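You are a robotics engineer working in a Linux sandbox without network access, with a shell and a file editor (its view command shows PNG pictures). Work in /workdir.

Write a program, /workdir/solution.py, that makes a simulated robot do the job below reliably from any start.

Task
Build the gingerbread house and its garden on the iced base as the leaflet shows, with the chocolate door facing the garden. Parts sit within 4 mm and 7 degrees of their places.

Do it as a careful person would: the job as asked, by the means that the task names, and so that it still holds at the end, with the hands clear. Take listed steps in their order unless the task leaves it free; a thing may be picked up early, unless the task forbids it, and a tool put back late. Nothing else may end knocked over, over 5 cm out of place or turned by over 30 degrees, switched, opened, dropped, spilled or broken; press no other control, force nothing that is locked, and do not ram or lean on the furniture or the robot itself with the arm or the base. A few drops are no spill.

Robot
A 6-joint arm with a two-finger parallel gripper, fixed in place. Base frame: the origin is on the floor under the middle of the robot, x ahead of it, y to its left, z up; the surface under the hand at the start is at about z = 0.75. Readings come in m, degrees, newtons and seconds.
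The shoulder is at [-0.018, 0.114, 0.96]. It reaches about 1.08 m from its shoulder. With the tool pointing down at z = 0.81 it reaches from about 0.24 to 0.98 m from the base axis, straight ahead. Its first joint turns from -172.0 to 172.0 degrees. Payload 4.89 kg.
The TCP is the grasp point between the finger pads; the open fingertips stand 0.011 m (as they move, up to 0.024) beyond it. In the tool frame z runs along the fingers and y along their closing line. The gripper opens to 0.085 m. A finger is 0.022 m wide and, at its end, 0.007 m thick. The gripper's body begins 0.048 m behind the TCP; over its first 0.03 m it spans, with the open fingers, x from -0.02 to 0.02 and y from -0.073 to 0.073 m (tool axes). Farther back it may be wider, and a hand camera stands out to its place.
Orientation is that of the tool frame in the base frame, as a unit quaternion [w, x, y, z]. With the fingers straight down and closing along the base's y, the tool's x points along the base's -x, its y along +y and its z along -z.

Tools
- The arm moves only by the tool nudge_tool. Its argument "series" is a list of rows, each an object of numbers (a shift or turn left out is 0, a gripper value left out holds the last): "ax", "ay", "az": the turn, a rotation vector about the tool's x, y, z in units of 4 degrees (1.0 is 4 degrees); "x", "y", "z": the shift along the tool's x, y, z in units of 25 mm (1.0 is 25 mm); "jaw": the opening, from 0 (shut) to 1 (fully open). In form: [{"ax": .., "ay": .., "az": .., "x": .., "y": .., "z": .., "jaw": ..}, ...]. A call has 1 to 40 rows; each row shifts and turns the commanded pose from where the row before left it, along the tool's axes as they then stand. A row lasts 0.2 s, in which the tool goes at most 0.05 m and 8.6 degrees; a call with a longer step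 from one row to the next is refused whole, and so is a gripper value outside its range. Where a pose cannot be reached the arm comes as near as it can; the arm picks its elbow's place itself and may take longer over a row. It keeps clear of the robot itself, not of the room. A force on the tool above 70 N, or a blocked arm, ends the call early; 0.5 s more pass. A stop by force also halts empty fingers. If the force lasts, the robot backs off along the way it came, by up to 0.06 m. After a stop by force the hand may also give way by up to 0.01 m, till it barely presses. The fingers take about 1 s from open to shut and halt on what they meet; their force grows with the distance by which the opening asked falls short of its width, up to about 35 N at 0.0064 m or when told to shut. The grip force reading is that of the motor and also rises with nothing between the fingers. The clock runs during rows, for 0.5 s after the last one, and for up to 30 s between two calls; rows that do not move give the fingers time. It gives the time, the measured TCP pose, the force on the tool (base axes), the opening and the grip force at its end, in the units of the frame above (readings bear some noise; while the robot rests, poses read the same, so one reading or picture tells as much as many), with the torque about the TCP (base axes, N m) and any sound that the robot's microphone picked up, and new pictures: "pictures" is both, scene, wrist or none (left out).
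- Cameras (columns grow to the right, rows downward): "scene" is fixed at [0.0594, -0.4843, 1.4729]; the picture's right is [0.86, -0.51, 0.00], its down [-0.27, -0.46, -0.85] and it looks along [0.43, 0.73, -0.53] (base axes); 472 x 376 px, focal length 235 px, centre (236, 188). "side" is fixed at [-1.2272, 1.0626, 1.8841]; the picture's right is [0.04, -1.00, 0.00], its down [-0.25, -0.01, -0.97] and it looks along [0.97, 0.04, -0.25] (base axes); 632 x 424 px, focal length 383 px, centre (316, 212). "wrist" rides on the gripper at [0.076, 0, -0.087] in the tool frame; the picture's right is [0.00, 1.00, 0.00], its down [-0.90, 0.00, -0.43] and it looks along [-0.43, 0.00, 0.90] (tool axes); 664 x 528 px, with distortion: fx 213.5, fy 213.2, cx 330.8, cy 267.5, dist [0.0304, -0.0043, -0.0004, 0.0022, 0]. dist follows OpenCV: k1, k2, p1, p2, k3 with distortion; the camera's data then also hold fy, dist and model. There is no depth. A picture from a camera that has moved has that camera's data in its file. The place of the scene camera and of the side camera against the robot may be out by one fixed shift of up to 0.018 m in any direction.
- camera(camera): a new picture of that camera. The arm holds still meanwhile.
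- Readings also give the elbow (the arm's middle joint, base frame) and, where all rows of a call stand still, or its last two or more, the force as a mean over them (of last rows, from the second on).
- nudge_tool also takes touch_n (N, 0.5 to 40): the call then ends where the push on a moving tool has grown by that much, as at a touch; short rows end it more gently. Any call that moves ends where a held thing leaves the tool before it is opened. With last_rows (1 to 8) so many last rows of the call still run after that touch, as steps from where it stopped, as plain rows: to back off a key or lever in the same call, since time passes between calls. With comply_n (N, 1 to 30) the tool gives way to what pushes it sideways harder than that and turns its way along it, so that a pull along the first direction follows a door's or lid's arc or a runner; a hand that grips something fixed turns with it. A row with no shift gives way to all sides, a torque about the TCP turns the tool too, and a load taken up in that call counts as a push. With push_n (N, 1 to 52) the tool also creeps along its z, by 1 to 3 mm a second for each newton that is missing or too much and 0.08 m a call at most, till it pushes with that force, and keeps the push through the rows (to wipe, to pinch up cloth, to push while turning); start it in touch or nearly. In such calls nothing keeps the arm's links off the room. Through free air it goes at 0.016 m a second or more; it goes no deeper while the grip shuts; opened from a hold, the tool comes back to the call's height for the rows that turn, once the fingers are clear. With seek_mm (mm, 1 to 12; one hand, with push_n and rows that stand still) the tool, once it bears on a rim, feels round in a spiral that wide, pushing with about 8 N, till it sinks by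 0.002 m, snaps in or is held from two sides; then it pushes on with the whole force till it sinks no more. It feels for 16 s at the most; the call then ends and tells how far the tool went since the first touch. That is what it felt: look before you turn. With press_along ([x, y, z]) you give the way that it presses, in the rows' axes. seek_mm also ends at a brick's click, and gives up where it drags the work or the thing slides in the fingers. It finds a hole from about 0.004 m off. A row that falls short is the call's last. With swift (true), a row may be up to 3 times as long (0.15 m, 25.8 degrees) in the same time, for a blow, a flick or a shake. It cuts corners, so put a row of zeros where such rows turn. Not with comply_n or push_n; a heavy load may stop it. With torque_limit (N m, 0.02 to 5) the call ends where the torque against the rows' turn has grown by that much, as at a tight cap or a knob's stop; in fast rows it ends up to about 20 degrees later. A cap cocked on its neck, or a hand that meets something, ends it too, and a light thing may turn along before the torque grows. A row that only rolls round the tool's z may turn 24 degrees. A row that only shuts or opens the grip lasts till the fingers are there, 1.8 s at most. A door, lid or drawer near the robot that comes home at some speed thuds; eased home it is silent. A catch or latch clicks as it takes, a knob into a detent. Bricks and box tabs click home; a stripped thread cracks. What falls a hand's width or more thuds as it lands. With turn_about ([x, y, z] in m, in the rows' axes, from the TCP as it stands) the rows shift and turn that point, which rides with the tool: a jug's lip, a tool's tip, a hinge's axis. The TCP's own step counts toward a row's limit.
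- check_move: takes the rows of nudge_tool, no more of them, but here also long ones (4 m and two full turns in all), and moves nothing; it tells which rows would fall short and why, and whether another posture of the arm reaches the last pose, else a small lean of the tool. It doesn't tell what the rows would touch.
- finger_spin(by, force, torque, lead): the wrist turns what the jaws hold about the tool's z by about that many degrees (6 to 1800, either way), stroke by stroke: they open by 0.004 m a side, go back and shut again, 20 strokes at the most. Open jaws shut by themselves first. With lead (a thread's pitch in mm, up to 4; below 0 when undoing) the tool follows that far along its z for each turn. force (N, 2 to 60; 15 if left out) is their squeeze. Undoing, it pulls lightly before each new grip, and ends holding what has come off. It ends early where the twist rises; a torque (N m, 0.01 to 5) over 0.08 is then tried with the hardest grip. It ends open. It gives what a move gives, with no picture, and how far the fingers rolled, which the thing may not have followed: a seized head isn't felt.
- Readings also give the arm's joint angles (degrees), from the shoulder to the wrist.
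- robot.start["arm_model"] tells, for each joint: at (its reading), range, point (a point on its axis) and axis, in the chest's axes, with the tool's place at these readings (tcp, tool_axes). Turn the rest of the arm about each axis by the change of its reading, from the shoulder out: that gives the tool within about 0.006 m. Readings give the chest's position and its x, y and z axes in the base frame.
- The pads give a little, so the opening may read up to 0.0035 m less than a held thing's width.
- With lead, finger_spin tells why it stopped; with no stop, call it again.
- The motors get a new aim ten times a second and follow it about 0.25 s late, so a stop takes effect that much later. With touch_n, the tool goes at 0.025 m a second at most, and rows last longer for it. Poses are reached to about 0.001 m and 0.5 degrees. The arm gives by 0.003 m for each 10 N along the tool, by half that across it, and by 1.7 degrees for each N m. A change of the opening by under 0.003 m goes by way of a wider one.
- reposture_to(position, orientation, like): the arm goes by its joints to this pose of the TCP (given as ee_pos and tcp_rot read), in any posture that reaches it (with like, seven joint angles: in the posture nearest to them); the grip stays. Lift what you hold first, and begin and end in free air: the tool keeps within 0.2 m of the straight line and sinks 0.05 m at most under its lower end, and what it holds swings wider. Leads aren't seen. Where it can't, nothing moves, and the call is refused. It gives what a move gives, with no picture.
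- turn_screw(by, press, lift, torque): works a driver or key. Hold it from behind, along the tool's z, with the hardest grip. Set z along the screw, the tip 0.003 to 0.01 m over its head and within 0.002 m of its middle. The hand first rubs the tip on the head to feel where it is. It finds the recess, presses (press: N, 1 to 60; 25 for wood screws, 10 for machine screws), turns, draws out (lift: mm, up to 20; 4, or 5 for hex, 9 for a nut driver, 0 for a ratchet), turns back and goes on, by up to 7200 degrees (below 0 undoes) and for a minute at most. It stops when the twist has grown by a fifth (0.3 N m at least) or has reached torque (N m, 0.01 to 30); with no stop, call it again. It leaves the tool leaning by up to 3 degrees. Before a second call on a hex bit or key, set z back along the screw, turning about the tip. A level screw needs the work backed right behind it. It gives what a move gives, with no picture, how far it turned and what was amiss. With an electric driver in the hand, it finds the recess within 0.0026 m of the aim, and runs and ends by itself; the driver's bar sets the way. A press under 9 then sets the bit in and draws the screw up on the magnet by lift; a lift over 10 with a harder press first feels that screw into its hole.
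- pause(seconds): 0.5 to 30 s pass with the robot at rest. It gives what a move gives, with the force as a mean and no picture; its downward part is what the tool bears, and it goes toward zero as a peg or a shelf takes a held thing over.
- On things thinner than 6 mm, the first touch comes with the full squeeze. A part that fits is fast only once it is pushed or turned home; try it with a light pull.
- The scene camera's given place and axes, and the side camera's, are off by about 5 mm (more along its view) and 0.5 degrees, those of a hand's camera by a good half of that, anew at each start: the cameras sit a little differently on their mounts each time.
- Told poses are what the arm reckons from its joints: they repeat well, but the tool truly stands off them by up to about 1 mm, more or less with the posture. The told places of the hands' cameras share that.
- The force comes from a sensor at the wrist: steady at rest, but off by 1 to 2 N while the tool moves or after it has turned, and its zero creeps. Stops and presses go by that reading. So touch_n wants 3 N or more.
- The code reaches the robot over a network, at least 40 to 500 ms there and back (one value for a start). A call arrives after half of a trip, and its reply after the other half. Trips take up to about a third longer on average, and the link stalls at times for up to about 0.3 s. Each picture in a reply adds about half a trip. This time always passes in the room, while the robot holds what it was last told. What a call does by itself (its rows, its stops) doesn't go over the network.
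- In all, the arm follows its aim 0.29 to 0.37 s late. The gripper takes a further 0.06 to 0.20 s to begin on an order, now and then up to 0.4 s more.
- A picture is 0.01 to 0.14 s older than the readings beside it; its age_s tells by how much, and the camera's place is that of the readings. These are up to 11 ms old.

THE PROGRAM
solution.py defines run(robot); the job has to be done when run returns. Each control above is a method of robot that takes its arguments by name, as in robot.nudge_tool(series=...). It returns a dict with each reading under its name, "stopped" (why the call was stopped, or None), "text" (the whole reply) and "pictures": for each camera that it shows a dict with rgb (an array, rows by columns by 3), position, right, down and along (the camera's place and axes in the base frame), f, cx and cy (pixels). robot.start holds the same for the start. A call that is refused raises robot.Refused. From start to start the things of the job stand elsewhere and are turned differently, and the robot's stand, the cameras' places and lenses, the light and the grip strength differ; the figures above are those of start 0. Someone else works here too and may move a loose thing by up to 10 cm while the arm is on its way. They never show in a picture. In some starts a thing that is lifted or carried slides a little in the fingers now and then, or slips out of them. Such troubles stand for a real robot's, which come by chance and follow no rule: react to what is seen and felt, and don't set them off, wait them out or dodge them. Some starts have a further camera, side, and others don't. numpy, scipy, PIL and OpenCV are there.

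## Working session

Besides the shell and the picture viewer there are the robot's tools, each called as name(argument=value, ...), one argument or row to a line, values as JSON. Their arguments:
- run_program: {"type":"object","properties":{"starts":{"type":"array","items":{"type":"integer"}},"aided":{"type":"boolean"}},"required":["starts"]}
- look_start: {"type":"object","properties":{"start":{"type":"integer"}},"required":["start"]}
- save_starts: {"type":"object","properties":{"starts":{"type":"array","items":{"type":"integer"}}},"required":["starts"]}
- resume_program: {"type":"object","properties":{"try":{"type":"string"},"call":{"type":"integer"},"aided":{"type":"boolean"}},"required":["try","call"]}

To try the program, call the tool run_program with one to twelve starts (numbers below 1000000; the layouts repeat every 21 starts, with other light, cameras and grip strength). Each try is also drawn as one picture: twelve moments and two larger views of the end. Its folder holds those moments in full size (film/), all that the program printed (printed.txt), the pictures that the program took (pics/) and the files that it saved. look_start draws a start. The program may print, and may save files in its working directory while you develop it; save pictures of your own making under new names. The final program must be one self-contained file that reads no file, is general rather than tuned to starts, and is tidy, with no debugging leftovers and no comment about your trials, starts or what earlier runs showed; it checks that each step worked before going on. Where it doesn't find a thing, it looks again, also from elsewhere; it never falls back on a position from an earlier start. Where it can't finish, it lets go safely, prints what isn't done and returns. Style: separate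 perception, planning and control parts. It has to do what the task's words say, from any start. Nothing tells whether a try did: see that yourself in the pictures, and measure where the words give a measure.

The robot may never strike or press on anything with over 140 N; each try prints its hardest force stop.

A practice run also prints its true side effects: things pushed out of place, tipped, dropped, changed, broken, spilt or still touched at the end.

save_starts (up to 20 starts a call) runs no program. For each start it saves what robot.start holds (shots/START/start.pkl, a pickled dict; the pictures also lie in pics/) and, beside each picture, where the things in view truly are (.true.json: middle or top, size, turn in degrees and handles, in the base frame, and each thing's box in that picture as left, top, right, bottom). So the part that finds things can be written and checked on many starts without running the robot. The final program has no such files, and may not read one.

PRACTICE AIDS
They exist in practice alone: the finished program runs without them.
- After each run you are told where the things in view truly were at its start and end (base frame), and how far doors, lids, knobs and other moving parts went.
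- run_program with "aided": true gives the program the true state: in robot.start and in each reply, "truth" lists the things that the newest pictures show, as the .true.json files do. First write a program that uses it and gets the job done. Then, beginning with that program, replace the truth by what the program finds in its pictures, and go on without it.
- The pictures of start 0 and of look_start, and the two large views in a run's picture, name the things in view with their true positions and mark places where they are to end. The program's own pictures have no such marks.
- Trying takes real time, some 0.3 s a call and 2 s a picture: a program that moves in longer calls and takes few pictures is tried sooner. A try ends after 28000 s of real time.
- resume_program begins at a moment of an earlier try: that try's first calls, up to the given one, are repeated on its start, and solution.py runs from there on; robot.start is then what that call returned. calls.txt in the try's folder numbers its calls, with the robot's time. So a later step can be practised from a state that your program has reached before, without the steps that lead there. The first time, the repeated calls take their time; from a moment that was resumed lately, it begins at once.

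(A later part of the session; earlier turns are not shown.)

```bash
cd /workdir/src; cat 60_job.py
```

```text
# ============================================================================================= job

SWEEP = [(0.2, -0.11), (0.17, 0.08), (0.02, -0.15), (-0.22, -0.11), (-0.22, 0.08), (0.32, -0.13), (0, 0.1),
         (-0.36, -0.05)]         # the places over the board from which to look for a part
OVERVIEW = hand(0, 0.02, 0.18, 90, -10), hand(-0.05, -0.09, 0.12, 90, 10), hand(0.05, -0.09, 0.12, 90, 10)


@dataclass
class Hold:
    """The part in the hand.  Its `pose` stays the one that it was taken from."""
    part: Part
    plan: Plan
    held: np.ndarray     # its pose in the tool frame
    follow: Callable     # gives that pose anew from a shot, and how well the shot bears it out

    @property
    def square(self):
        """Whether it is a plate that is held by its faces."""
        return self.part.kind in PLATES and abs(self.plan.grip.tool[1, 1]) > 0.9

    @property
    def loose(self):
        """Whether it has moved too far in the fingers to be set into its place."""
        slide = shift(z=-12 * MM) @ self.held @ self.plan.grip.tool @ shift(z=12 * MM)
        distance, angle = apart(slide, np.eye(4))
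        if self.part.kind is POP:
            (x, _, z), taken = self.held[:3, 3] / MM, inv(self.plan.grip.tool)[2, 3] / MM
            return abs(x) > 8 or z > max(fingertip(0.023) / MM - 4.5, taken + 1.5) or angle > 12
        return distance > 8.5 * MM or angle > 8 or self.square and (abs(slide[0, 3]) > 3 * MM or angle > 1.5)


class Job:
    def __init__(self, robot):
        self.arm, self.parts = Arm(robot), leaflet()
        self.base, self.hold, self.door_found = np.eye(4), None, False

    def things(self, *but):
        but = [*but, self.hold and self.hold.part]
        return [(BASE, self.base), (FIXTURES, np.eye(4)),
                *[(part.kind.shape, part.pose) for part in self.parts if not part.missing and part not in but]]

    def planner(self, *but):
        return Planner(self.arm.kinematics, self.arm.rig.kit, self.things(*but))

    def travel(self, goal, opening):
        """Takes the empty hand past everything to the goal, and a picture there."""
        arm = self.arm
        route = self.planner().route(arm.pose, goal, round(max(arm.opening, opening), 3))
        if not arm.move(*route, stride=0.045, opening=opening, look=True):
            raise Trouble("the arm was stopped on its way")
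        return arm.shot()

    def route_for(self, pose, clearance):
        arm, hold = self.arm, self.hold
        load = apply(hold.held, hold.part.kind.shape.skin)
        return self.planner().route(arm.pose, pose @ inv(hold.held), round(arm.opening, 3), load, clearance)

    def carry(self, pose):
        """Takes the held part to this pose: low, slowly, and with a look at it every few centimetres."""
        hold, clearance = self.hold, 4.5 * MM
        for _ in range(6):
            held = hold.held
            for leg in legs(self.route_for(pose, clearance), 0.04 if hold.square else 0.1):
                arrived = self.arm.move(*leg, stride=0.012, touch_n=5, look=True)
                self.feel()
                if not arrived or hold.held is not held:
                    break
            else:
                return
            clearance += 3 * MM * (hold.held is held)
        raise Trouble("it could not be carried there")

    def look(self, view):
        return self.travel(self.planner().viewpoint(view), 0.04)

    # ------------------------------------------------------------------------------------- finding

    def find_base(self):
        """Finds the iced base and calibrates the camera on it."""
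        arm = self.arm
        sweep = [hand(*apply(turn(z=way), [reach, 0, BASE_HEIGHT + 0.3]), way, 15)
                 for reach in (0.48, 0.38) for way in (25, -15, 60)]
        for view in [None, *sweep]:
            if view is not None:
                arm.move(inv(arm.rig.kit) @ view, look=True)
            base, score = spot_base(arm.shot())
            note("spot", score)
            if score < 0.65:
                continue
            arm.rig.kit = arm.rig.kit @ base
            arm.move(raised(hand(0, 0.02, 0, 90, -15), arm.pose[2, 3]), hand(0, 0.02, 0.2, 90, -15), look=True)
            base, score = spot_base(arm.shot())
            note("spot", score)
            if score < 0.75:
                continue
            arm.rig.kit = arm.rig.kit @ base
            shots = []
            for close in (hand(0.05, -0.01, 0.11, 0, -10), hand(0, 0.04, 0.08, 90, -20), hand(0, -0.02, 0.12, 90, 20),
                          hand(-0.05, -0.01, 0.11, 180, -10)):
                arm.move(close, look=True)
                shots.append(arm.shot())
            rig, share = calibrate(shots, arm.rig)
            note("calibrate", six(rig.kit), six(inv(CAMERA_MOUNT) @ rig.mount), rig.gain, share)
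            if share > 0.7:
                arm.rig = rig
                return
            arm.move(hand(0, 0, 0.3, 90))
        raise Hopeless("the iced base was not found")

    def follow_base(self, shot):
        """The base's pose in this shot, if it shows.  Where it has been pushed, the parts on it have gone along."""
        load = [(self.hold.part.kind.shape, shot.tool @ self.hold.held)] if self.hold else []
        base, share = follow_base(shot, self.base, self.things()[1:] + load)
        note("   register", six(base), share)
        if share < 0.55:
            return None
        if np.dot(apart(base, self.base), [1, 2 * MM]) > 1.5 * MM:
            level = shift(*base[:2, 3]) @ turn(z=bearing(base[:3, 0]))
            for part in self.parts:
                if part.seated:
                    part.pose = level @ inv(self.base) @ part.pose
            self.base = level
        return base

    def search(self, part):
        """Looks for a missing part: first where it was last, then all over the board."""
        kind, rejected = part.kind, []
        height = max(0.09, kind.shape.size + 0.01)
        for x, y in [part.pose[:2, 3], *SWEEP] * 2:
            with suppress(Trouble):
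                wide = self.look(hand(x, y + 0.02, max(height, 0.14), 90))
                for middle in spot_part(wide, kind, self.things()):
                    if sum(np.linalg.norm(middle - place) < 0.02 for place in rejected) >= 2:
                        continue
                    shots = [self.look(hand(*middle + [dx, dy, height - middle[2] / 2], 90, lean))
                             for dx, dy, lean in ((-0.05, 0.04, -10), (0.05, 0.04, -10), (0, -0.05, 5))]
                    pose, support = locate_part([wide, *shots], kind, middle, self.things())
                    note("search", kind.name, middle * 1000, six(pose), support)
                    if support > 0.6:
                        part.pose, part.missing = pose, False
                        self.door_found &= kind is not GABLE
                        return
                    rejected.append(middle)
        raise Hopeless(f"a {kind.name} was not found")

    def find_door(self, front):
        """Makes `front`, the gable for the garden's side, the one with the door, and its -y face the door's."""
        gables = [part for part in self.parts if part.kind is GABLE and not part.missing and stands(part.pose)]
        for back in (0.0, 0.03):
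            for half, gable in product((180, 0), gables):
                pose = gable.pose @ turn(z=half)
                along = min((0, 180), key=lambda way: abs(wrap(bearing(pose[:3, 0]) + way - 90)))
                view = pose @ shift(y=-0.07) @ turn(z=along) @ hand(-0.035 - back, 0, 0.135, 0, 35)
                strength = door_strength(self.look(view), pose, self.things(gable))
                note("door", strength)
                if strength > 0.5:
                    gable.pose, front.pose = front.pose, pose
                    self.door_found = True
                    return
        front.missing = True
        raise Trouble("its door was not found")

    # ------------------------------------------------------------------------------------ one part

    def approach(self, part):
        """Hovers over the part till it is seen right under the hand; gives the plan for taking it."""
        kind = part.kind
        for _ in range(4):
            planner = self.planner(part)
            plan = planner.take(part, [self.base @ seat for seat in part.seats])
            stroke = planner.shove(part) if plan is None or plan.cost > planner.SHOVE else None
            if stroke:
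                self.shove(*stroke)
                break
            if plan is None:
                raise Hopeless("there is no room to grip it")
            shot = self.travel(withdrawn(part.pose @ plan.grip.tool, 0.055), plan.opening)
            pose, support = confirm(shot, kind, part.pose, self.things(part))
            note("fit", kind.name, six(pose), six(inv(part.pose) @ pose), support, "grip", kind.grips.index(plan.grip), plan.opening, plan.cost, None if plan.rest is None else six(plan.rest))
            if support < 0.55:
                break
            (distance, angle), part.pose = apart(pose, part.pose), pose
            if distance < 4 * MM and angle < 6:
                return plan
        part.missing = True
        raise Trouble("it is not where it was")

    def shove(self, start, end):
        """Pushes gently with the fingertips from one pose to the other."""
        arm = self.arm
        self.travel(withdrawn(start, 0.055), SHOVING)
        if arm.move(start, stride=0.005, touch_n=4):
            arm.move(end, stride=0.002, touch_n=4)
        arm.move(withdrawn(arm.pose, 0.055), stride=0.012)

    def pick(self, part, plan):
        arm, kind, grasp = self.arm, part.kind, part.pose @ plan.grip.tool
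        arm.move(withdrawn(grasp, 48 * MM))
        arrived = arm.move(grasp, stride=0.005, touch_n=4) or apart(arm.pose, grasp)[0] < 3 * MM
        if arrived and plan.grip.pinch in (HEAVY, LIGHT):       # a finger that meets a plate too soon can snap it
            arm.align(grasp, np.zeros((1, 3)), grasp[:3, 2])
        if apart(arm.pose, grasp)[0] > 3 * MM or not arm.squeeze(plan.grip.pinch):
            part.failed.append(plan.grip)
            arm.grip(plan.opening)
            arm.move(withdrawn(grasp, 0.055), stride=0.012)
            raise Trouble("the fingers did not get hold of it")
        shot = arm.shot()
        off = inv(shot.tool) @ grasp
        held = step([off[0, 3] / MM, 0, off[2, 3] / MM, 0, rotvec(off)[1], 0]) @ inv(plan.grip.tool)
        follow = partial(follow_pop, self.things()[:2]) if kind is POP else Tracing(shot, kind, held).follow
        self.hold = Hold(part, plan, held, follow)
        arm.move(*self.planner().lift(kind, part.pose, plan.grip), stride=0.005, swivel=3, touch_n=10, look=True)
        self.feel()
        if kind is POP and plan.rest is None and part.pose[2, 2] < 0.7:
            self.hold.held = true_up_pop(arm.shot(), self.hold.held)

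    def watch(self):
        """Follows the carried part where it has slid in the fingers; tells whether it is seen in them."""
        arm, hold = self.arm, self.hold
        hold.held, support = hold.follow(arm.shot(), hold.held)
        arm.lost &= support < 0.6
        return support > 0.4 and not arm.lost

    def feel(self):
        if not self.watch() or self.hold.loose:
            raise Trouble("it has slipped in the fingers")

    def place(self, part):
        """Sets the carried part into its place, feeling about for it if it does not go in at once."""
        arm, hold, kind, planner = self.arm, self.hold, part.kind, self.planner()
        opening = hold.plan.grip.pinch.opening(7)
        seat = inv(self.base) @ planner.seat([self.base @ seat for seat in part.seats], hold.held, opening)
        self.carry(self.base @ seat @ shift(z=(kind.lead_in + 5) * MM))
        for count in range(4):
            base = self.follow_base(arm.shot())
            if base is None:
                raise Trouble("the base is not where it was")
            goal = base @ seat
            if planner.room(goal @ inv(hold.held), opening) == 0 < planner.room(goal @ hold.plan.grip.tool, opening):
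                raise Trouble("it has moved in the fingers, and the hand would hit something")
            aside = nudge(count and part.misses) * kind.leeway * MM
            above = shift(*part.bias) @ goal @ shift(*aside, (kind.lead_in + 2.5) * MM)
            arm.align(above @ inv(hold.held), apply(hold.held, kind.feet), -above[:3, 2])
            if self.insert(goal):
                return self.let_go(goal)
            part.misses += 1
            low, high = sorted(apply(arm.pose @ hold.held, kind.feet), key=lambda foot: foot[2])
            if kind in (WALL, FENCE) and high[2] - low[2] > 2 * MM:      # one end has caught on the slot's end
                part.bias = np.clip(part.bias + unit((low - high) * [1, 1, 0]) * 0.5 * MM, -MM, MM)
            arm.advance(above[:3, 2] * (4 * MM - (inv(above) @ arm.pose @ hold.held)[2, 3]), stride=0.01, look=True)
            self.feel()
        raise Trouble("it does not go into its place")

    def insert(self, goal):
        """Lowers the carried part into its place, a short way at first; tells whether it went in or fell there."""
        arm, hold, kind = self.arm, self.hold, self.hold.part.kind
        start = kind.lead_in + 2.5
        for high, low in pairwise([start, start - 7, 0.3] if start > 9 else [start, 0.3]):
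            stride = 0.0015 if high - low < 20 else 0.003
            arm.advance(goal[:3, 2] * (low - high) * MM, stride=stride, touch_n=5, look=True)
            seen = self.watch()
            if arm.lost:
                break
            errors = (apply(inv(goal) @ arm.pose @ hold.held, kind.feet) - kind.feet) / MM
            note("   seated", six(inv(goal) @ arm.pose @ hold.held), errors.ravel(), seen)
            if not seen or errors[:, 2].max() > low + 2.2 or np.abs(errors[:, :2]).max() > 2.5 + kind.leeway:
                return False
        return True

    def let_go(self, pose):
        """Opens the fingers on the carried part, which is at this pose, and leaves it.

        They only ease off at first, so that they stop it if it starts to tip."""
        hold, self.hold = self.hold, None
        hold.part.pose = pose
        for play in (2.5, 7):
            self.arm.grip(hold.plan.grip.pinch.opening(play))
        self.arm.move(withdrawn(self.arm.pose, 0.055), stride=0.012, look=True)

    def set_down(self, pose, beyond=MM):
        """Lowers the carried part gently from a little above this pose till it rests, and lets go."""
        arm, aim = self.arm, pose @ inv(self.hold.held)
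        arm.move(raised(aim, arm.pose[2, 3]), stride=0.005, touch_n=5)
        for touch in (3, 5):
            if arm.pose[2, 3] > aim[2, 3] + 2 * MM:
                arm.move(shift(z=-beyond) @ aim, stride=0.002, touch_n=touch)
        self.let_go(pose)

    def free_hand(self):
        """Sets the carried part down safely, however it hangs in the fingers.  If it has gone, it counts as missing."""
        arm, hold, part, plan = self.arm, self.hold, self.hold.part, self.hold.plan
        hold.held = inv(plan.grip.tool)
        here = arm.pose @ hold.held
        try:
            if arm.lost:
                raise Trouble("it is gone")
            if np.dot(apart(raised(part.pose, here[2, 3]), here), [1, MM]) < 4 * MM:
                return self.set_down(part.pose)
            pose, beyond = (part.pose if plan.rest is None else plan.rest), MM
            if hold.square and plan.rest is None:
                pose, beyond = self.planner().landing(part.kind, here, plan.grip), 6 * MM
            elif part.kind is POP and plan.rest is None:
                pose = self.planner().bed(here, plan.grip)
            note("   landing", six(pose))
            over = shift(z=0.025) @ pose
            if not any(arm.move(*self.route_for(over, 0.025), stride=0.012, touch_n=8) for _ in range(2)):
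                raise Trouble("it could not be carried there")
            self.set_down(pose, beyond)
        except Trouble:
            note("trouble again:", _sys.exc_info()[1])
            if not arm.lost:
                lowest = apply(arm.pose @ hold.held, part.kind.shape.skin)[:, 2].min()
                arm.advance([0, 0, BOARD - lowest], stride=0.003, touch_n=3)
            part.missing = True
            self.let_go(arm.pose @ hold.held)

    def sits(self, part):
        """Whether the part is thought to be in its place.  A pop has to stand upright, or it sags further."""
        seats = [self.base @ seat for seat in part.seats]
        if part.kind is POP:
            off = (part.pose - seats[0])[:3, 3] / MM
            return np.linalg.norm(off[:2]) < 1.8 + 0.5 * part.settings and abs(off[2]) < 2.5
        gaps = [apart(seat @ part.kind.shape.middle, part.pose @ part.kind.shape.middle) for seat in seats]
        return any(distance < 3 * MM and angle < 5 for distance, angle in gaps)

    def inspect(self, part, shots):
        """Looks at a part that has been let go in its place; it counts as missing if the shots do not show it there."""
        kind = part.kind
        for scale in (1, 3):
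            slack = scale * np.array([1.5, 1.5, 0.3, 0.01, 0.01, 0.01] if kind is POP else [0.7] * 6)
            pose, support = fit(shots, SET_BALL if kind is POP else kind, part.pose, slack, self.things(part))
            note("   inspect", kind.name, six(inv(part.pose) @ pose), support)
            if support > 0.6:
                part.pose = pose
                break
        part.seated = support > 0.6 and self.sits(part)
        part.missing = not part.seated

    def install(self, part):
        """Gets one part into its place, from wherever it is or comes to be."""
        for count in range(20):
            try:
                if count:
                    self.follow_base(self.look(hand(*self.base[:2, 3] + [0, -0.02], 0.19, 90, -10)))
                if part.missing:
                    self.search(part)
                if len(part.seats) == 1 and not self.door_found and stands(part.pose):
                    self.find_door(part)
                if self.sits(part):
                    part.seated = True
                    return
                plan = self.approach(part)
                self.pick(part, plan)
                if plan.rest is not None:
                    self.carry(shift(z=0.008) @ plan.rest)
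                    self.set_down(plan.rest)
                    continue
                self.place(part)
                part.settings += 1
                self.inspect(part, [self.arm.shot()])
                if part.seated:
                    return
            except Trouble:
                note("trouble:", _sys.exc_info()[1])
                if self.hold:
                    self.free_hand()
        raise Hopeless("it would not go into its place")

    def review(self):
        """Looks over the finished work.  The walls and gables are right if the roof on them is."""
        shots = [self.look(self.base @ view) for view in OVERVIEW]
        self.follow_base(shots[0])
        for part in self.parts:
            if part.kind not in (WALL, GABLE):
                self.inspect(part, shots)

    def build(self):
        self.find_base()
        for part in self.parts:
            if part.missing:
                self.search(part)
        for _ in range(3):
            for part in self.parts:
                if not part.seated:
                    note("=====", part.kind.name)
                    self.install(part)
            note("===== review")
            self.review()
            if all(part.seated for part in self.parts):
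                return
        raise Hopeless("the last look did not show every part in its place")

    def stand_clear(self):
        if self.hold:
            self.free_hand()
        self.arm.move(raised(self.arm.pose, 0.2), touch_n=8)


def run(robot):
    job = Job(robot)
    try:
        job.build()
    except (Trouble, Hopeless) as trouble:
        note("TROUBLE", trouble)
        left = [part.kind.name for part in job.parts if not part.seated]
        print(f"Stopped because {trouble}.  Not in place: {', '.join(left)}.")
    else:
        print("The house and its garden are built.")
    with suppress(Trouble):
        job.stand_clear()
```

```bash
cd /workdir/src; cat 35_parts.py
```

```text
# ---------------------------------------------------------------------------------------- the parts

def likeness(colours, tint):
    """How well the colours match a tint, given as shares of red and green (0 to 1)."""
    shares = (colours[..., :2] + 1) / (colours.sum(-1, keepdims=True) + 3)
    grey = np.array([1 / 3, 1 / 3])
    way = np.subtract(tint, grey)
    depth = (shares - grey) @ way / (way @ way)
    aside = np.abs(cross2(shares - grey, way)) / (way @ way) / np.maximum(depth, 0.5)
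    return np.clip((depth - 0.5) / 0.25, 0, 1) * np.clip((0.3 - aside) / 0.12, 0, 1)


def traces(shot, shape, pose, others, grazing=0.2):
    """The contour samples of a shape that show in the shot, in the shape's frame."""
    contours = shape.contours(apply(inv(pose), shot.eye), grazing)
    seen = shot.sees(apply(pose, contours[0] + 0.3 * MM * contours[2]), [(shape, pose), *others])
    return [column[seen] for column in contours]


def flanks(shot, points, along, out, poses, reach):
    """For each pose, the colours just inside and just outside the contour samples."""
    placed = apply(poses, points)
    pixels, normals = shot.normals(placed, apply(poses, points + along) - placed)
    outward = shot.project(apply(poses, points + out * 0.1 * MM)) - pixels
    normals *= np.sign((outward * normals).sum(-1, keepdims=True)) * reach
    return shot.sample(pixels - normals), shot.sample(pixels + normals)


def contrast(a, b):
    return np.tanh(np.abs(a - b).sum(-1) / (0.15 * (a + b).sum(-1) + 15))


def refine(shots, shape, place, start, slack, others):
    """Fits the numbers v of the pose place(v) to nearby edges; also gives the share of the rim that they bear out.

    A seventh number is the swell: by how many millimetres the shape looks larger all round than it is."""
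    def misfit(v):
        pose = place(v)
        return np.concatenate([((shot.project(apply(pose, points + v[6] * MM * out)) - found) * normals).sum(1)
                               for shot, points, out, found, normals, _ in matches])

    v = start
    for reach in (3, 2, 1.5):
        pose, matches, expected = place(v), [], 0
        for shot in shots:
            points, along, out, rim = traces(shot, shape, pose, others)
            if len(points) < 4:
                continue
            pixels, normals = shot.normals(apply(pose, points + v[6] * MM * out), along @ pose[:3, :3].T)
            found, strength = shot.find_edges(pixels, normals, reach)
            matches.append((shot, *(column[strength > 2.5] for column in (points, out, found, normals, rim))))
            expected += rim.sum()
        if expected < 4:
            return v, 0.0
        v = solve(misfit, v, np.r_[slack, 0.3], reach / 4)
    return v, ((np.abs(misfit(v)) < 0.8) & np.concatenate([match[-1] for match in matches])).sum() / expected


def tinted(shot, kind, pose, others):
    """The share of the part's visible rim that has the kind's tint."""
    *samples, rim = traces(shot, kind.shape, pose, others)
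    if rim.sum() < 4:
        return 0.0
    return likeness(flanks(shot, *samples, pose[None], 2.5)[0][0, rim], kind.tint).mean()


def fit(shots, kind, guess, slack, others=(), pivot=None):
    """The pose of a part near a guess and how well the shots bear it out (0 to 1).

    `slack` is how far the pose may be off, as six numbers in the axes of `pivot` (the part's own if left out)."""
    pivot = guess if pivot is None else pivot
    slack, rest = np.array(slack, float), inv(pivot) @ guess
    place = lambda v: pivot @ step(v) @ rest

    def merits(moves, reach):
        total = np.zeros(len(moves))
        for shot in shots:
            points, along, out, rim = traces(shot, kind.shape, pivot @ moves[0] @ rest, others)
            if len(points):
                inner, outer = flanks(shot, points + swell * MM * out, along, out, pivot @ moves @ rest, reach)
                colouring = likeness(inner, kind.tint) - 0.5 * likeness(outer, kind.tint)
                total += (contrast(inner, outer) + 0.5 * rim * colouring).sum(1)
        return total

    swell = 0.0
    for _ in range(2):
        v, support = refine(shots, kind.shape, place, np.r_[hunt(merits, slack), swell], slack, others)
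        if abs(v[6] - swell) < 0.25:
            break
        swell = v[6]
    return place(v), support * min(1.0, max(tinted(shot, kind, place(v), others) for shot in shots) / 0.3)


def level_at(kind, pose):
    return shift(*(pose @ kind.shape.middle)[:3, 3])


def aim_stick(shots, middle, tilts, others):
    """The pose of a pop with its ball at `middle`, and how clearly the shots show its stick (0 to 1).

    Unless it stands in a socket, the stick is sought at these tilts, as a white ridge of the right length."""
    standing = in_socket(middle, others[0][1])
    if standing is not None:
        return standing, 1.0
    tilts, bearings = np.radians(grid(tilts, np.arange(0, 360, 1.5))).T
    ways = np.c_[np.sin(tilts) * np.cos(bearings), np.sin(tilts) * np.sin(bearings), -np.cos(tilts)]
    lengths = np.r_[np.linspace(15, 47, 14), 53, 55, 57] * MM
    axis, on_stick = middle + ways[:, None] * lengths[:, None], lengths < STICK
    ridge, count = 0, 0
    for shot in shots:
        across, pixels = unit(np.cross(ways[:, None], axis - shot.eye)) * MM, shot.project(axis)
        covered = shot.mask([(BALL.shape, shift(*middle)), *others[2:]], 0)
        seen = shot.framed(pixels) & (shot.sample(pixels, covered, cv2.INTER_NEAREST) == 0)
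        profile = np.array([shot.sample(shot.project(axis + side * across)) + 1
                            for side in (-4.5, -3, -1, 0, 1, 3, 4.5)])
        tint = np.abs(profile[3] / profile[3].mean(-1, keepdims=True) - [1.02, 1, 0.97]).sum(-1)
        light = np.log(profile.mean(-1))
        rise = light[[2, 4]].mean(0) + light[2:5].max(0) - 2 * np.maximum(light[:2].min(0), light[5:].min(0))
        white = np.clip(1.5 - 6 * tint, 0, 1)
        ridge += (np.tanh(np.maximum(rise, 0) / 0.35) * white * seen) @ np.where(on_stick, 1, -1)
        count += seen[:, on_stick].sum(1)
    clearness = ridge / np.maximum(count, 7 * len(shots))
    best = np.argmax(clearness - 0.3 * np.abs(ways[:, 2] + POP_LYING[2, 2]))
    return shift(*middle) @ swing([0, 0, -1], ways[best]), min(1.0, clearness[best] / 0.3)


def true_up_tree(shot, pose, others):
    """A standing tree's pose, set along its length by where its green ends; seen edge-on, little else tells that."""
    *samples, rim = traces(shot, TREE.shape, pose, others)
    ends = rim & (np.abs(samples[1][:, 1]) > 0.9)
    if ends.sum() < 8:
        return pose
    poses = pose @ steps(np.outer(np.arange(-4, 4, 0.1), np.eye(6)[0]))
    inner, outer = flanks(shot, *(column[ends] for column in samples), poses, 1.5)
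    return poses[gaussian_filter1d(((inner - outer) @ [-1, 2, -1]).sum(1), 4).argmax()]


def confirm(shot, kind, pose, others):
    """The pose of a resting part that is expected at `pose`, and how well the shot bears it out."""
    body = BALL if kind is POP else kind
    slack, pivot = (kind.stray, pose) if stands(pose) else ((2, 2, 0.6, 0.6, 0.6, 2), level_at(body, pose))
    found, support = fit([shot], body, pose, slack, others, pivot)
    if support < 0.75:
        wider = fit([shot], body, pose, np.multiply(slack, [3.5, 2.5, 1, 1, 1, 2.5]), others, pivot)
        found, support = max((found, support), wider, key=lambda entry: entry[1])
    if kind is POP:
        found, clearness = aim_stick([shot], found[:3, 3], [angle_between(pose[:3, 2], [0, 0, 1])], others)
        support *= clearness
    if kind is TREE and stands(found):
        found = true_up_tree(shot, found, others)
    return settled(kind, found), support


def door_strength(shot, pose, others):
    """How much less red than its surroundings a gable's -y face is where a door would be (0 to 1)."""
    def redness(xs):
        points = apply(pose, grid(xs, [-6], np.arange(12, 31, 3)) * MM)
        points = points[shot.sees(points, others)]
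        if len(points) < 9:
            return np.nan
        colours = shot.sample(shot.project(points))
        return np.median((colours[:, 0] - colours[:, 2]) / (colours.sum(1) + 10))

    flanking = redness([-32, -29, -26, -23, 23, 26, 29, 32])
    return np.nan_to_num(1 - redness(np.arange(-8, 9, 2)) / flanking) if flanking > 0.15 else 0.0


# --------------------------------------------------------------------------------- parts gone astray

def find_balls(shot):
    """Rough middles of the cake pops' balls in the shot, from their sizes in it."""
    pink = (likeness(cv2.GaussianBlur(shot.rgb, (0, 0), 1), POP.tint) > 0.4).astype(np.uint8)
    pink = cv2.morphologyEx(pink, cv2.MORPH_OPEN, np.ones((5, 5), np.uint8))
    middles = []
    for blob in cv2.findContours(pink, cv2.RETR_EXTERNAL, cv2.CHAIN_APPROX_NONE)[0]:
        rays = shot.rays(blob[:, 0])
        facing = swing([0, 0, 1], rays.mean(0))
        flat = (apply(inv(facing), rays)[:, :2] * 1000).astype(np.float32)
        middle, radius = cv2.minEnclosingCircle(flat)
        if cv2.contourArea(flat) > 0.45 * np.pi * radius ** 2:
            ray = apply(facing, unit(np.array([*middle, 1000])))
            middles.append(shot.eye + ray * BALL_RADIUS / (radius / 1000 + 0.3 / shot.focal[0]))
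    return [middle for middle in middles if -0.05 < middle[2] < 0.07]


def locate_pop(shots, middle, others):
    """The pose of a resting pop whose ball is near `middle`, and how well the shots bear it out."""
    near = [ball for shot in shots[1:] for ball in spot_part(shot, POP, others) if np.linalg.norm(ball - middle) < 0.06]
    sight = swing([0, 0, 1], unit(middle - shots[0].eye))
    fits = [fit(shots, BALL, shift(*ball), (3, 3, 8, 0.01, 0.01, 0.01), others, shift(*ball) @ sight)
            for ball in [middle, *near[:2]]]
    showing = lambda pose: sum(len(traces(shot, BALL.shape, pose, others)[0]) for shot in shots)
    pose, support = max(fits, key=lambda found: found[1] * showing(found[0]))
    if not TABLE < pose[2, 3] < STICK:
        return pose, 0.0
    pose, clearness = aim_stick(shots, pose[:3, 3], np.arange(19, 113, 3), others)
    return pose, support * clearness


def evidence(shot, kind, others):
    """For each pixel: 1 where it has the kind's tint and no known thing explains it, -1 where it lacks it, else 0."""
    blurred = cv2.GaussianBlur(shot.rgb, (0, 0), 1)
    tint = (likeness(blurred, kind.tint) > 0.5).astype(np.uint8)
    unknown = shot.mask([thing for thing in others if thing[0] not in (BASE, FIXTURES)], 2)
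    if kind is FENCE:        # it has the colour of the table
        places = shot.ground(grid(*map(np.arange, tint.shape))[:, ::-1], BOARD)
        unknown |= (np.abs(places[:, :2] - [0, -0.02]) > [0.376, 0.166]).any(1).reshape(tint.shape)
    explained, spread, gaps = unknown, 5, 5
    if kind is CANDY:        # its stripes are thin, and it may lie on other things, of which only two have its colour
        reddish = {ROOF.shape: KNOB, POP.shape: BALL.shape}
        explained = shot.mask([(reddish[shape], pose) for shape, pose in others if shape in reddish], 2)
        explained |= blurred[..., 0] < 70
        spread, gaps = 21, 17
    tint = binary_fill_holes(cv2.erode(cv2.dilate(tint * (1 - explained), disc(spread)), disc(gaps)))
    return np.where(tint, 1, unknown - 1.0).astype(np.float32)


def spot_part(shot, kind, others):
    """Rough places where the shot may show a part of this kind that is not among the others."""
    if kind is POP:
        known = [pose[:3, 3] - shot.eye for shape, pose in others if shape is POP.shape]
        return [middle for middle in find_balls(shot)
                if all(np.linalg.norm(np.cross(ball, unit(middle - shot.eye))) > BALL_RADIUS for ball in known)]
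    blobs = (evidence(shot, kind, others) > 0).astype(np.uint8)
    blobs = cv2.morphologyEx(blobs, cv2.MORPH_OPEN, np.ones((3, 3), np.uint8))
    _, _, stats, middles = cv2.connectedComponentsWithStats(blobs)
    order = [i + 1 for i in np.argsort(-stats[1:, cv2.CC_STAT_AREA])[:2] if stats[i + 1, cv2.CC_STAT_AREA] > 120]
    sights = [np.vstack([shot.ground(middles[i], level) for level in np.arange(MM, 0.12, 5 * MM)]) for i in order]
    places = [sight[shot.past_fingers().sees(sight, others).argmax()] for sight in sights]
    return [place for place in places if (np.abs(place[:2]) < [0.45, 0.27]).all()]


def silhouette_poses(shots, kind, middle, others):
    """Distinct poses near `middle` in which the part best covers the evidence of the shots."""
    random, centred = np.random.default_rng(0), inv(kind.shape.middle)
    points, areas = np.vstack([solid.patches(kind.shape.size / 9) for solid in kind.shape.solids]).swapaxes(0, 1)
    maps = [evidence(shot, kind, others) for shot in shots]

    def merits(poses, blur):
        placed = apply(poses @ centred, points).astype(np.float32)
        normals, total = apply(poses @ centred, points + areas) - placed, 0
        for shot, signs in zip(shots, maps):
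            sight = shot.eye - placed
            spans = np.maximum((sight * normals).sum(-1), 0) / (sight ** 2).sum(-1) ** 1.5
            total += (spans * shot.sample(shot.project(placed), cv2.GaussianBlur(signs, (0, 0), blur))).sum(1)
        sunk = np.maximum(BOARD - 3 * MM - placed[..., 2].min(1), 0)
        return total - np.abs(total) * sunk / 0.05

    starts = steps(np.c_[random.normal(0, 18, (3000, 3)) + [0, 0, 10], np.zeros((3000, 3))])
    starts[:, :3, :3] = Rotation.random(len(starts), random_state=0).as_matrix()
    stances = [*kind.stances, turn(x=180)]
    for pose in starts[::2]:
        pose[:3, :3] = (turn(z=random.uniform(0, 360)) @ stances[random.integers(len(stances))])[:3, :3]
    starts = shift(*middle) @ starts
    elite = starts[np.argsort(-merits(starts, 5))[:96]]
    for count, scatter in zip((96, 96, 48, 48, 24, 24, 24, 12, 12, 12), np.geomspace(10, 1.2, 10)):
        moves = random.normal(0, scatter, (count, 30, 6)) * [0.6, 0.6, 0.6, 1, 1, 1] * (np.arange(30) > 0)[:, None]
        tries = np.repeat(elite[:count], 30, 0) @ steps(moves.reshape(-1, 6))
        merit = merits(tries, 0.5 + scatter / 3).reshape(count, 30)
        elite = tries[np.arange(count) * 30 + merit.argmax(1)][np.argsort(-merit.max(1))]
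    twins = [np.eye(4), turn(z=180)]
    distinct = []
    for pose in [*elite[:1], elite[0] @ turn(x=180), elite[0] @ turn(y=180), *elite[1:]]:
        if all(apart(pose @ twin, other)[1] > 15 for other in distinct for twin in twins):
            distinct.append(pose)
    return [pose @ centred for pose in distinct[:4]]


def locate_part(shots, kind, middle, others):
    """The pose of a part that lies anyhow near `middle`, and how well the shots bear it out."""
    if kind is POP:
        pose, support = locate_pop(shots, middle, others)
    else:
        pose, support = max((fit(shots, kind, guess, (2.5, 2.5, 5, 4, 4, 3), others, level_at(kind, guess))
                             for guess in silhouette_poses(shots, kind, middle, others)), key=lambda found: found[1])
    return settled(kind, pose), support


# ---------------------------------------------------------------------------------- the part in hand

class Tracing:
    """The edges of a held part as one shot shows them.  Of a plate that is seen edge-on, only those across it count."""

    def __init__(self, shot, kind, held):
        self.kind, pose, shot = kind, shot.tool @ held, shot.past_fingers()
        points, along, _, _ = traces(shot, kind.shape, pose, [(FIXTURES, np.eye(4))], 0.02)
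        placed = apply(pose, points)
        found, strength = shot.find_edges(*shot.normals(placed, along @ pose[:3, :3].T), 6 if kind is ROOF else 2.5)
        placed = shot.eye + shot.rays(found) * np.linalg.norm(placed - shot.eye, axis=1, keepdims=True)
        self.points, self.along = apply(inv(pose), placed), along
        first, second = likeness(self.flanks(shot, pose[None], 2.5)[:, 0], kind.tint)
        along = self.along = along * np.where(first >= second, 1, -1)[:, None]
        inner = np.minimum(first, second) > 0.6        # whether the part shows on both sides
        keep = (strength > 2) & (np.maximum(first, second) > 0.6)
        if kind in PLATES and abs(held[1, 1]) > 0.9:
            pixels, normals = self.pixels(shot, pose)
            inner |= ~shot.sees(shot.eye + shot.rays(pixels - 2.5 * normals), [(kind.shape, pose)])
            keep &= np.abs(along[:, 1]) > 0.9
        self.points, self.along, self.inner = self.points[keep], along[keep], inner[keep]
        self.learn_shading(shot, pose)

    def pixels(self, shot, poses):
        placed = apply(poses, self.points)
        return shot.normals(placed, apply(poses, self.points + self.along) - placed)

    def flanks(self, shot, poses, reach):
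        pixels, normals = self.pixels(shot, poses)
        return shot.sample([pixels + reach * normals, pixels - reach * normals])

    def learn_shading(self, shot, pose):
        first, second = np.log(self.flanks(shot, pose[None], 1.5)[:, 0] + 8).mean(-1)
        self.shading = np.tanh((first - second) / 0.05)

    def agreement(self, shot, poses, reach=1.5):
        """For each pose, how well the shot shows the edges there (0 to 1)."""
        first, second = np.log(self.flanks(shot, poses, reach) + 8)
        sides = self.flanks(shot, poses, reach + 1)
        (on, off), black = likeness(sides, self.kind.tint), sides[1].sum(-1) < 50
        inner = np.tanh((first - second).mean(-1) / 0.07) * self.shading * np.maximum(off, black)
        outer = np.tanh(np.linalg.norm(first - second, axis=-1) / 0.35) * (1 - off / 2)
        utmost = np.where(self.inner, self.shading ** 2, 1).sum() + 1e-6
        return (on * np.where(self.inner, inner, outer)).sum(1) / utmost

    def search(self, shot, pose, pivot, slack):
        """The pose near the given one that agrees best; `slack` is in the axes of `pivot`."""
        rest = inv(pivot) @ pose
        v = hunt(lambda moves, reach: 30 * self.agreement(shot, pivot @ moves @ rest, reach), slack, 4000)
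        pixels, normals = self.pixels(shot, pivot @ step(v) @ rest)
        found, strength = shot.find_edges(pixels, normals, 2)
        misfit = lambda v: ((self.pixels(shot, pivot @ step(v) @ rest)[0] - found) * normals).sum(1)[strength > 2]
        return pivot @ step(solve(misfit, v, slack, 0.5)) @ rest

    def follow(self, shot, held):
        """The part's pose in the tool frame, and how well the shot bears it out.

        The simplest account is believed unless another is clearly better: the part has not moved; it has sunk; it
        has moved anyhow."""
        pads, pose = shot.tool @ shift(z=12 * MM), shot.tool @ held
        best = held, self.agreement(shot, pose[None])[0]
        for pivot, slack in (shift(*pads[:3, 3]), (0.1, 0.1, 10, 0.01, 0.01, 0.01)), (pads, self.kind.slide):
            if best[1] < 0.7:
                slid = self.search(shot, pose, pivot, np.array(slack))
                support = self.agreement(shot, slid[None])[0]
                note("   follow", round(best[1], 2), six(inv(pads) @ slid @ inv(held) @ shift(z=12*MM)), round(support, 2))
                if support > best[1] + 0.2:
                    best = inv(shot.tool) @ slid, support
        if best[1] > 0.5:
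            self.learn_shading(shot, shot.tool @ best[0])
        return best


def true_up_pop(shot, held):
    """A lifted pop's pose in the tool frame, set by where its stick ends; closing fingers roll the ball a little."""
    points, along, out, _ = HELD_POP.shape.contours(apply(inv(shot.tool @ held), shot.eye))
    tip, ball = (out[:, 2] < -0.4) & (points[:, 2] < -STICK / 2), shift(*held[:3, 3])
    rolled = ball @ steps(np.outer(np.arange(-2, 6, 0.1), np.eye(6)[4])) @ inv(ball) @ held
    inner, outer = flanks(shot, points[tip], along[tip], out[tip], shot.tool @ rolled, 1)
    rise = gaussian_filter1d((inner - outer).mean((1, 2)), 3)
    note("   roll", rise.argmax() / 10 - 2, rise.max())
    return rolled[rise.argmax()] if rise.max() > 15 else held


def follow_pop(others, shot, held):
    """Like Tracing.follow.  A ball shows too little of its distance to be followed freely, so the accounts are: the
    pop has slid along its stick and swung sideways; it has also sunk."""
    shot = shot.past_fingers(gripper(0.026))
    best = held, fit([shot], HELD_POP, shot.tool @ held, [0.01] * 6, others)[1]
    for way, sideways, gain in ((held[:3, 2], 4, 0.08), (shot.tool[2, :3], 0.5, 0.12)):
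        pivot = shot.tool @ shift(*held[:3, 3]) @ turn(y=bearing(way[[2, 0]]))
        pose, support = fit([shot], HELD_POP, shot.tool @ best[0], (0.2, 0.2, 4, sideways, 0.5, 0.01), others, pivot)
        note("   follow", round(best[1], 2), six(inv(shot.tool @ best[0]) @ pose), round(support, 2))
        if support > best[1] + gain:
            best = inv(shot.tool) @ pose, support
    return best
```

```bash
cd /workdir/dev; cat ev_layouts.py; echo -----; cat drop.py; echo ----; cat lib.py | head -120; cat drop.sh
```

```text
from lib import *
import lib; lib.note=lambda *a:0
kin=kin_of(None); seen={}
for d in sorted(glob.glob('/workdir/runs/0[23][0-9]_start*'))[::-1]:
    s=int(d.split('start')[1])
    if s%21 in seen or not os.path.exists(d+'/calls.pkl'): continue
    cs=pickle.load(open(d+'/calls.pkl','rb'))
    c=next((c for c in cs if len(c['parts'])==13 and c['parts'][9] is not None and c['parts'][10] is not None),None)
    if c is None or c['n']>40: continue
    seen[s%21]=(d,c)
for lay,(d,c) in sorted(seen.items()):
    parts=leaflet(); out=[]
    for i,p in enumerate(parts): p.pose=p.seats[0] if i<9 else c['parts'][i]
    for i in (9,10):
        things=[(BASE,np.eye(4)),(FIXTURES,np.eye(4))]+[(p.kind.shape,p.pose) for k,p in enumerate(parts) if k!=i]
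        pl=Planner(kin,c['kit'],things); t=time.time(); plan=pl.take(parts[i],parts[i].seats)
        o='%s cost %s%s'%((parts[i].pose[:3,3]*1000).round(),plan and round(plan.cost,1),'D' if plan and plan.rest is not None else '')
        if plan is None or plan.cost>pl.SHOVE:
            st=pl.shove(parts[i]); o+=' SHOVE '+(str([(T[:3,3]*1000).round() for T in st])+' h%.0f room %d'%(heading_of(st[0]),pl.room(st[0],SHOVING)) if st else 'none')+' %.1fs'%(time.time()-t)
        out.append(o); parts[i].pose=parts[i].seats[0]
    print(lay,*out,sep=' | ')
-----
from lib import *
from scipy.optimize import minimize
from multiprocessing import Pool
KIT=lambda rng: shift(rng.uniform(0.46,0.68),0.258,0.776)@turn(z=-45)
kin=kin_of(None)
def scene(i,rng):
    parts=leaflet()
    for p in parts[:i]: p.pose=p.seats[0]; p.missing=False
    for p,(x,y) in zip(parts[9:11],((0.165,-0.09),(0.16,0.11))):
        if p.missing: p.pose=shift(x,y,-0.006)@turn(z=rng.uniform(-60,60))@POP_LYING; p.missing=False
    return parts
def things(parts,*but): return [(BASE,np.eye(4)),(FIXTURES,np.eye(4))]+[(p.kind.shape,p.pose) for p in parts if p not in but]
def fallen(i,seed):
    rng=np.random.default_rng(seed); parts=scene(i,rng); p=parts[i]; kit=KIT(rng); P=Planner(kin,kit,things(parts,p))
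    plan=P.take(p); held=inv(plan.grip.tool); seat=P.seat(p.seats,held,0.015)
    rt=P.route(shift(z=.015)@p.pose@plan.grip.tool,shift(z=.01)@seat@shift(z=(p.kind.lead_in+5)*MM)@inv(held),0.008,apply(held,p.kind.shape.skin))
    H=np.maximum(P.floor,P.reliefs[1]-0.5*MM); H=cv2.morphologyEx(H,cv2.MORPH_CLOSE,np.ones((4,4),np.uint8))-0.2*MM
    skin=p.kind.shape.skin; gap=lambda T:(H[P.cells(apply(T,skin))]-apply(T,skin)[:,2]).max()
    k=rng.integers(1,len(rt)-2); T=rt[k]@held; v=(rt[k+1]-rt[k])[:3,3]
    T=shift(*rng.normal(0,0.006,2),0)@T@turn(z=rng.normal(0,6)); T=shift(z=gap(T))@T
    side=np.sign(v@T[:3,1])*(1 if rng.random()<0.8 else -1)
    piv=lambda a: T@shift(y=side*4*MM)@turn(x=-side*a)@shift(y=-side*4*MM)
    a=0
    while a<120 and (a<6 or gap(piv(a+1))<0.8*MM): a+=1
    T=piv(a); c=shift(*apply(T,skin.mean(0)))
    if a>55 or T[2,3]>0.02:
        at=lambda w:c@turn(w[0],w[1],0)@inv(c)@T
        best=minimize(lambda w:gap(at(w)),[0,0],method='Nelder-Mead',options=dict(initial_simplex=[[0,0],[4,0],[0,4]],xatol=.1,fatol=1e-5)).x
        T=at(best)
    T=shift(z=gap(T)-0.4*MM)@T
    p.pose=settled(p.kind,T); return parts,p,P
def test(a):
    i,seed=a; parts,p,P=fallen(i,seed); first=p.pose; chain=[]; t=time.time()
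    try:
        for _ in range(5):
            plan=P.take(p); chain.append('%d:%.0f'%(p.kind.grips.index(plan.grip),plan.cost))
            if plan.rest is None: break
            g=plan.grip.tool; P.route(shift(z=.015)@p.pose@g,shift(z=.02)@plan.rest@g,plan.grip.pinch.opening(0),apply(inv(g),p.kind.shape.skin))
            p.pose=plan.rest
        else: chain.append('LOOP')
    except (Trouble,Hopeless) as e: chain.append('FAIL '+str(e))
    return i,seed,np.round((first@p.kind.shape.middle)[:3,3]*1000).astype(int).tolist(),round(angle_between(first[:3,2],[0,0,1])),round(bearing(first[:3,0])),chain,round(time.time()-t,1)
if __name__=='__main__':
    cv2.setNumThreads(1)
    idx=[int(x) for x in sys.argv[1].split(',')]; n=int(sys.argv[2])
    with Pool(os.cpu_count()) as pool: R=pool.map(test,[(i,s) for i in idx for s in range(n)],1)
    for i in idx:
        rs=[r for r in R if r[0]==i]; bad=[r for r in rs if r[5][-1][0] in 'FL']
        print(NAMES[i],i,'fail',len(bad),'of',len(rs),'moves',np.bincount([len(r[5]) for r in rs if r not in bad]),'tmax',max(r[6] for r in rs),'risky',sum(float(r[5][0].split(':')[1])>30 for r in rs if r not in bad))
        for r in (rs if len(sys.argv)>3 else bad): print('   ',*r[1:])
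----
import glob,pickle,json,os,sys,time
for _f in sorted(glob.glob('/workdir/src/[0-9]*.py')):
    if not _f.endswith('debug.py'): exec(compile(open(_f).read(),_f,'exec'))
np.set_printoptions(precision=2,suppress=True,floatmode='fixed',sign=' ',linewidth=180)
def six(T): return np.r_[T[:3,3]*1000,rotvec(T)]
def note(*a): print(*a)
def rundir(k,s='*'): return k if isinstance(k,str) else sorted(glob.glob('/workdir/runs/%03d_start%s'%(k,s)))[0]
class Run:
    def __init__(s,k,start='*'):
        s.dir=rundir(k,start); s.calls={c['n']:c for c in pickle.load(open(s.dir+'/calls.pkl','rb'))}
        s.files=sorted(glob.glob(s.dir+'/pics/*_wrist.png')); s.pics=[n for n,c in s.calls.items() if 'wrist' in c['pictures']]
        s.map=dict(zip(s.pics[::-1],s.files[::-1]))
        s.rig=Rig(s.last['kit'],s.last['mount'],s.last.get('gain',np.ones(3)*1.1))
    def reply(s,n):
        c=dict(s.calls[n]); want=c['pictures']['wrist']['sum']
        k=s.files.index(s.map[n]) if n in s.map else 0
        for f in sorted(s.files,key=lambda f:abs(s.files.index(f)-k)):
            rgb=cv2.imread(f)[:,:,::-1]
            if int(rgb.astype(np.int64).sum())==want: break
        else: raise KeyError('no picture %s'%n)
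        c['pictures']={'wrist':dict(c['pictures']['wrist'],rgb=rgb)}; return c
    @property
    def last(s): return s.calls[max(s.calls)]
    @property
    def kit(s): return s.rig.kit
    def shot(s,n): return Shot(s.reply(n),s.rig)
def bgr(shot,gain=1.25): return np.ascontiguousarray(np.clip(shot.rgb[:,:,::-1]*gain,0,255).astype(np.uint8))
def sheet(ims,cols=3,out='/tmp/a.png',scale=1,labels=None):
    ims=[cv2.resize(i,None,fx=scale,fy=scale,interpolation=cv2.INTER_CUBIC if scale>=1 else cv2.INTER_AREA) for i in ims]
    h=max(i.shape[0] for i in ims); w=max(i.shape[1] for i in ims); W=np.zeros((-(-len(ims)//cols)*h,cols*w,3),np.uint8)
    for k,i in enumerate(ims):
        if labels: cv2.putText(i,str(labels[k]),(4,16),0,0.55,(0,255,255),2)
        W[k//cols*h:k//cols*h+i.shape[0],k%cols*w:k%cols*w+i.shape[1]]=i
    cv2.imwrite(out,W)
def show(r,ns,cols=4,scale=0.75,box=(0,0,664,440),out='/tmp/a.png'):
    r=r if isinstance(r,Run) else Run(r); sheet([bgr(r.shot(n))[box[1]:box[3],box[0]:box[2]] for n in ns],cols,out,scale,ns)
def overlay(shot,things,box=None,scale=3,others=(),gain=1.4):
    box=box or (0,0,664,528); im=cv2.resize(bgr(shot,gain)[box[1]:box[3],box[0]:box[2]],None,fx=scale,fy=scale,interpolation=cv2.INTER_CUBIC)
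    for shape,at in things:
        P,_,N,rim=shape.contours(apply(inv(at),shot.eye)); seen=shot.sees(apply(at,P+N*0.0003),list(things)+list(others))
        if seen.any():
            for u,k in zip((shot.project(apply(at,P[seen]))-box[:2]+0.5)*scale-0.5,rim[seen]): cv2.circle(im,tuple(np.round(u).astype(int)),1,(255,255,0) if k else (0,255,255),-1)
    return im
def rect(shot,at,xr,zr,res=0.00017,gain=1.6,y=0):
    import cam0
    class C:
        pic={'rgb':np.clip(shot.rgb,0,255).astype(np.uint8)}; proj=staticmethod(shot.project)
    return cam0.ortho(C,apply(at,[0,y,0]),at[:3,0],at[:3,2],xr,zr,res,gain)
def start_shot(k):
    d=pickle.load(open(f'/workdir/shots/{k}/start.pkl','rb')); return Shot(d,Rig())
def truth(r,n):
    out=[]
    for t in r.calls[n].get('truth',[]):
        out.append((t['name'],np.round(apply(inv(r.kit),t['centre'])*1000,1),round(wrap(t['yaw']+45)),t['tilt']))
    return out
NAMES=['wall','wall','gable','gable','roof','roof','candy','tree','tree','pop','pop','fence','fence']
MID={'wall':36.5,'gable':50.5,'roof':14,'candy':0,'tree':41,'pop':-19,'fence':22.5}
def true_held(r,n):
    """truth of carried part: centre in tool frame minus believed, tilt"""
    c=r.calls[n]; i=c['carried']
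    if i is None or not c.get('truth'): return None
    tool=inv(r.kit)@reading_pose(c); mid=apply(tool@c['held'],[0,0,MID[NAMES[i]]*MM])
    ts=[(np.linalg.norm(apply(inv(r.kit),t['centre'])-mid),t) for t in c['truth'] if NAMES[i] in t['name'] and 'leaflet' not in t['name']]
    if not ts: return None
    t=min(ts,key=lambda x:x[0])[1]
    return (apply(inv(tool),apply(inv(r.kit),t['centre']))-apply(inv(tool),mid))*1000,t['tilt'],round(wrap(t['yaw']+45))
def listing(k,st,a=0,b=9999,W=150,calls=True):
    r=Run(k,st); n=0
    for l in open(r.dir+'/log.txt'):
        l=l.rstrip()
        if l.startswith('  #'):
            n=int(l.split()[0][1:])
            if not a<=n<=b: continue
            th=true_held(r,n) if n in r.pics else None
            if calls or th is not None: print(l[:W].replace('  ',' ').replace('  ',' '),'' if th is None else 'TRUE %s tilt %s yaw %s'%(np.round(th[0],1),th[1],th[2]))
        elif a<=n<=b: print(l[:W].replace('  ',' '))
def span(k,st,name):
    r=Run(k,st); n=0; out=[]; cur=None
    for l in open(r.dir+'/log.txt'):
        if l.startswith('  #'): n=int(l.split()[0][1:])
        if l.startswith('====='):
            if cur: out.append((cur,n)); cur=None
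            if name in l: cur=n+1
    if cur: out.append((cur,n))
    return out
def jumps(k,st,tol=1.5):
    """truth entries that appear at a new place while not carried"""
    r=Run(k,st); known=[]
    for n,c in r.calls.items():
        if not c.get('truth') or not c['pictures']: continue
        tool=(inv(r.kit)@reading_pose(c))[:3,3]*1000
        for name,p,yaw,tilt in truth(r,n):
            if any(a==name and np.linalg.norm(p-q)<tol for a,q in known): continue
            new=sum(a==name for a,q in known)>=(2 if any(w in name for w in('wall','roof','tree','pop','fence')) else 1)
            if c['carried'] is not None and NAMES[c['carried']] in name and np.linalg.norm(p-tool)<70: continue
            known.append((name,p))
            if new or 'pop' in name: print(f'  #{n} t{c["time"]}',name,p,yaw,tilt)
KINDS=[p.kind for p in leaflet()]
def things_at(r,n,shot=None):
    c=r.calls[n]; out=[(KINDS[i].shape,p) for i,p in enumerate(c['parts']) if p is not None and i!=c['carried']]
    if c['carried'] is not None and shot is not None: out.append((KINDS[c['carried']].shape,shot.tool@c['held']))
    return out
def before(k,st,word):
    """call numbers of the pictures that precede log lines with this word"""
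    r=Run(k,st); n=0; out=[]
    for l in open(r.dir+'/log.txt'):
        if l.startswith('  #'):
            if 'PIC' in l: n=int(l.split()[0][1:])
        elif word in l: out.append(n)
    return out
def kin_of(r):
    """Kinematics from the layout's saved start (same arm for all)"""
    d=pickle.load(open('/workdir/shots/0/start.pkl','rb')); return Kinematics(d)
def holds_of(r):
    """(part index, tracing picture, first held, later pictures) for each hold of a run"""
    out=[]; prev=None
    for n,c in r.calls.items():
        i=c['carried']
        if i is not None and prev is None: out.append([i,max(m for m in r.pics if m<n),c['held'],[]])
        if i is not None and n in r.pics: out[-1][3].append(n)
#!/bin/bash
sed "s/__ONLY__/$1/; s/__DROP__/$2/" /workdir/dev/exp_drop.py > /tmp/exp.py; /workdir/dev/build.sh exp /tmp/exp.py
```

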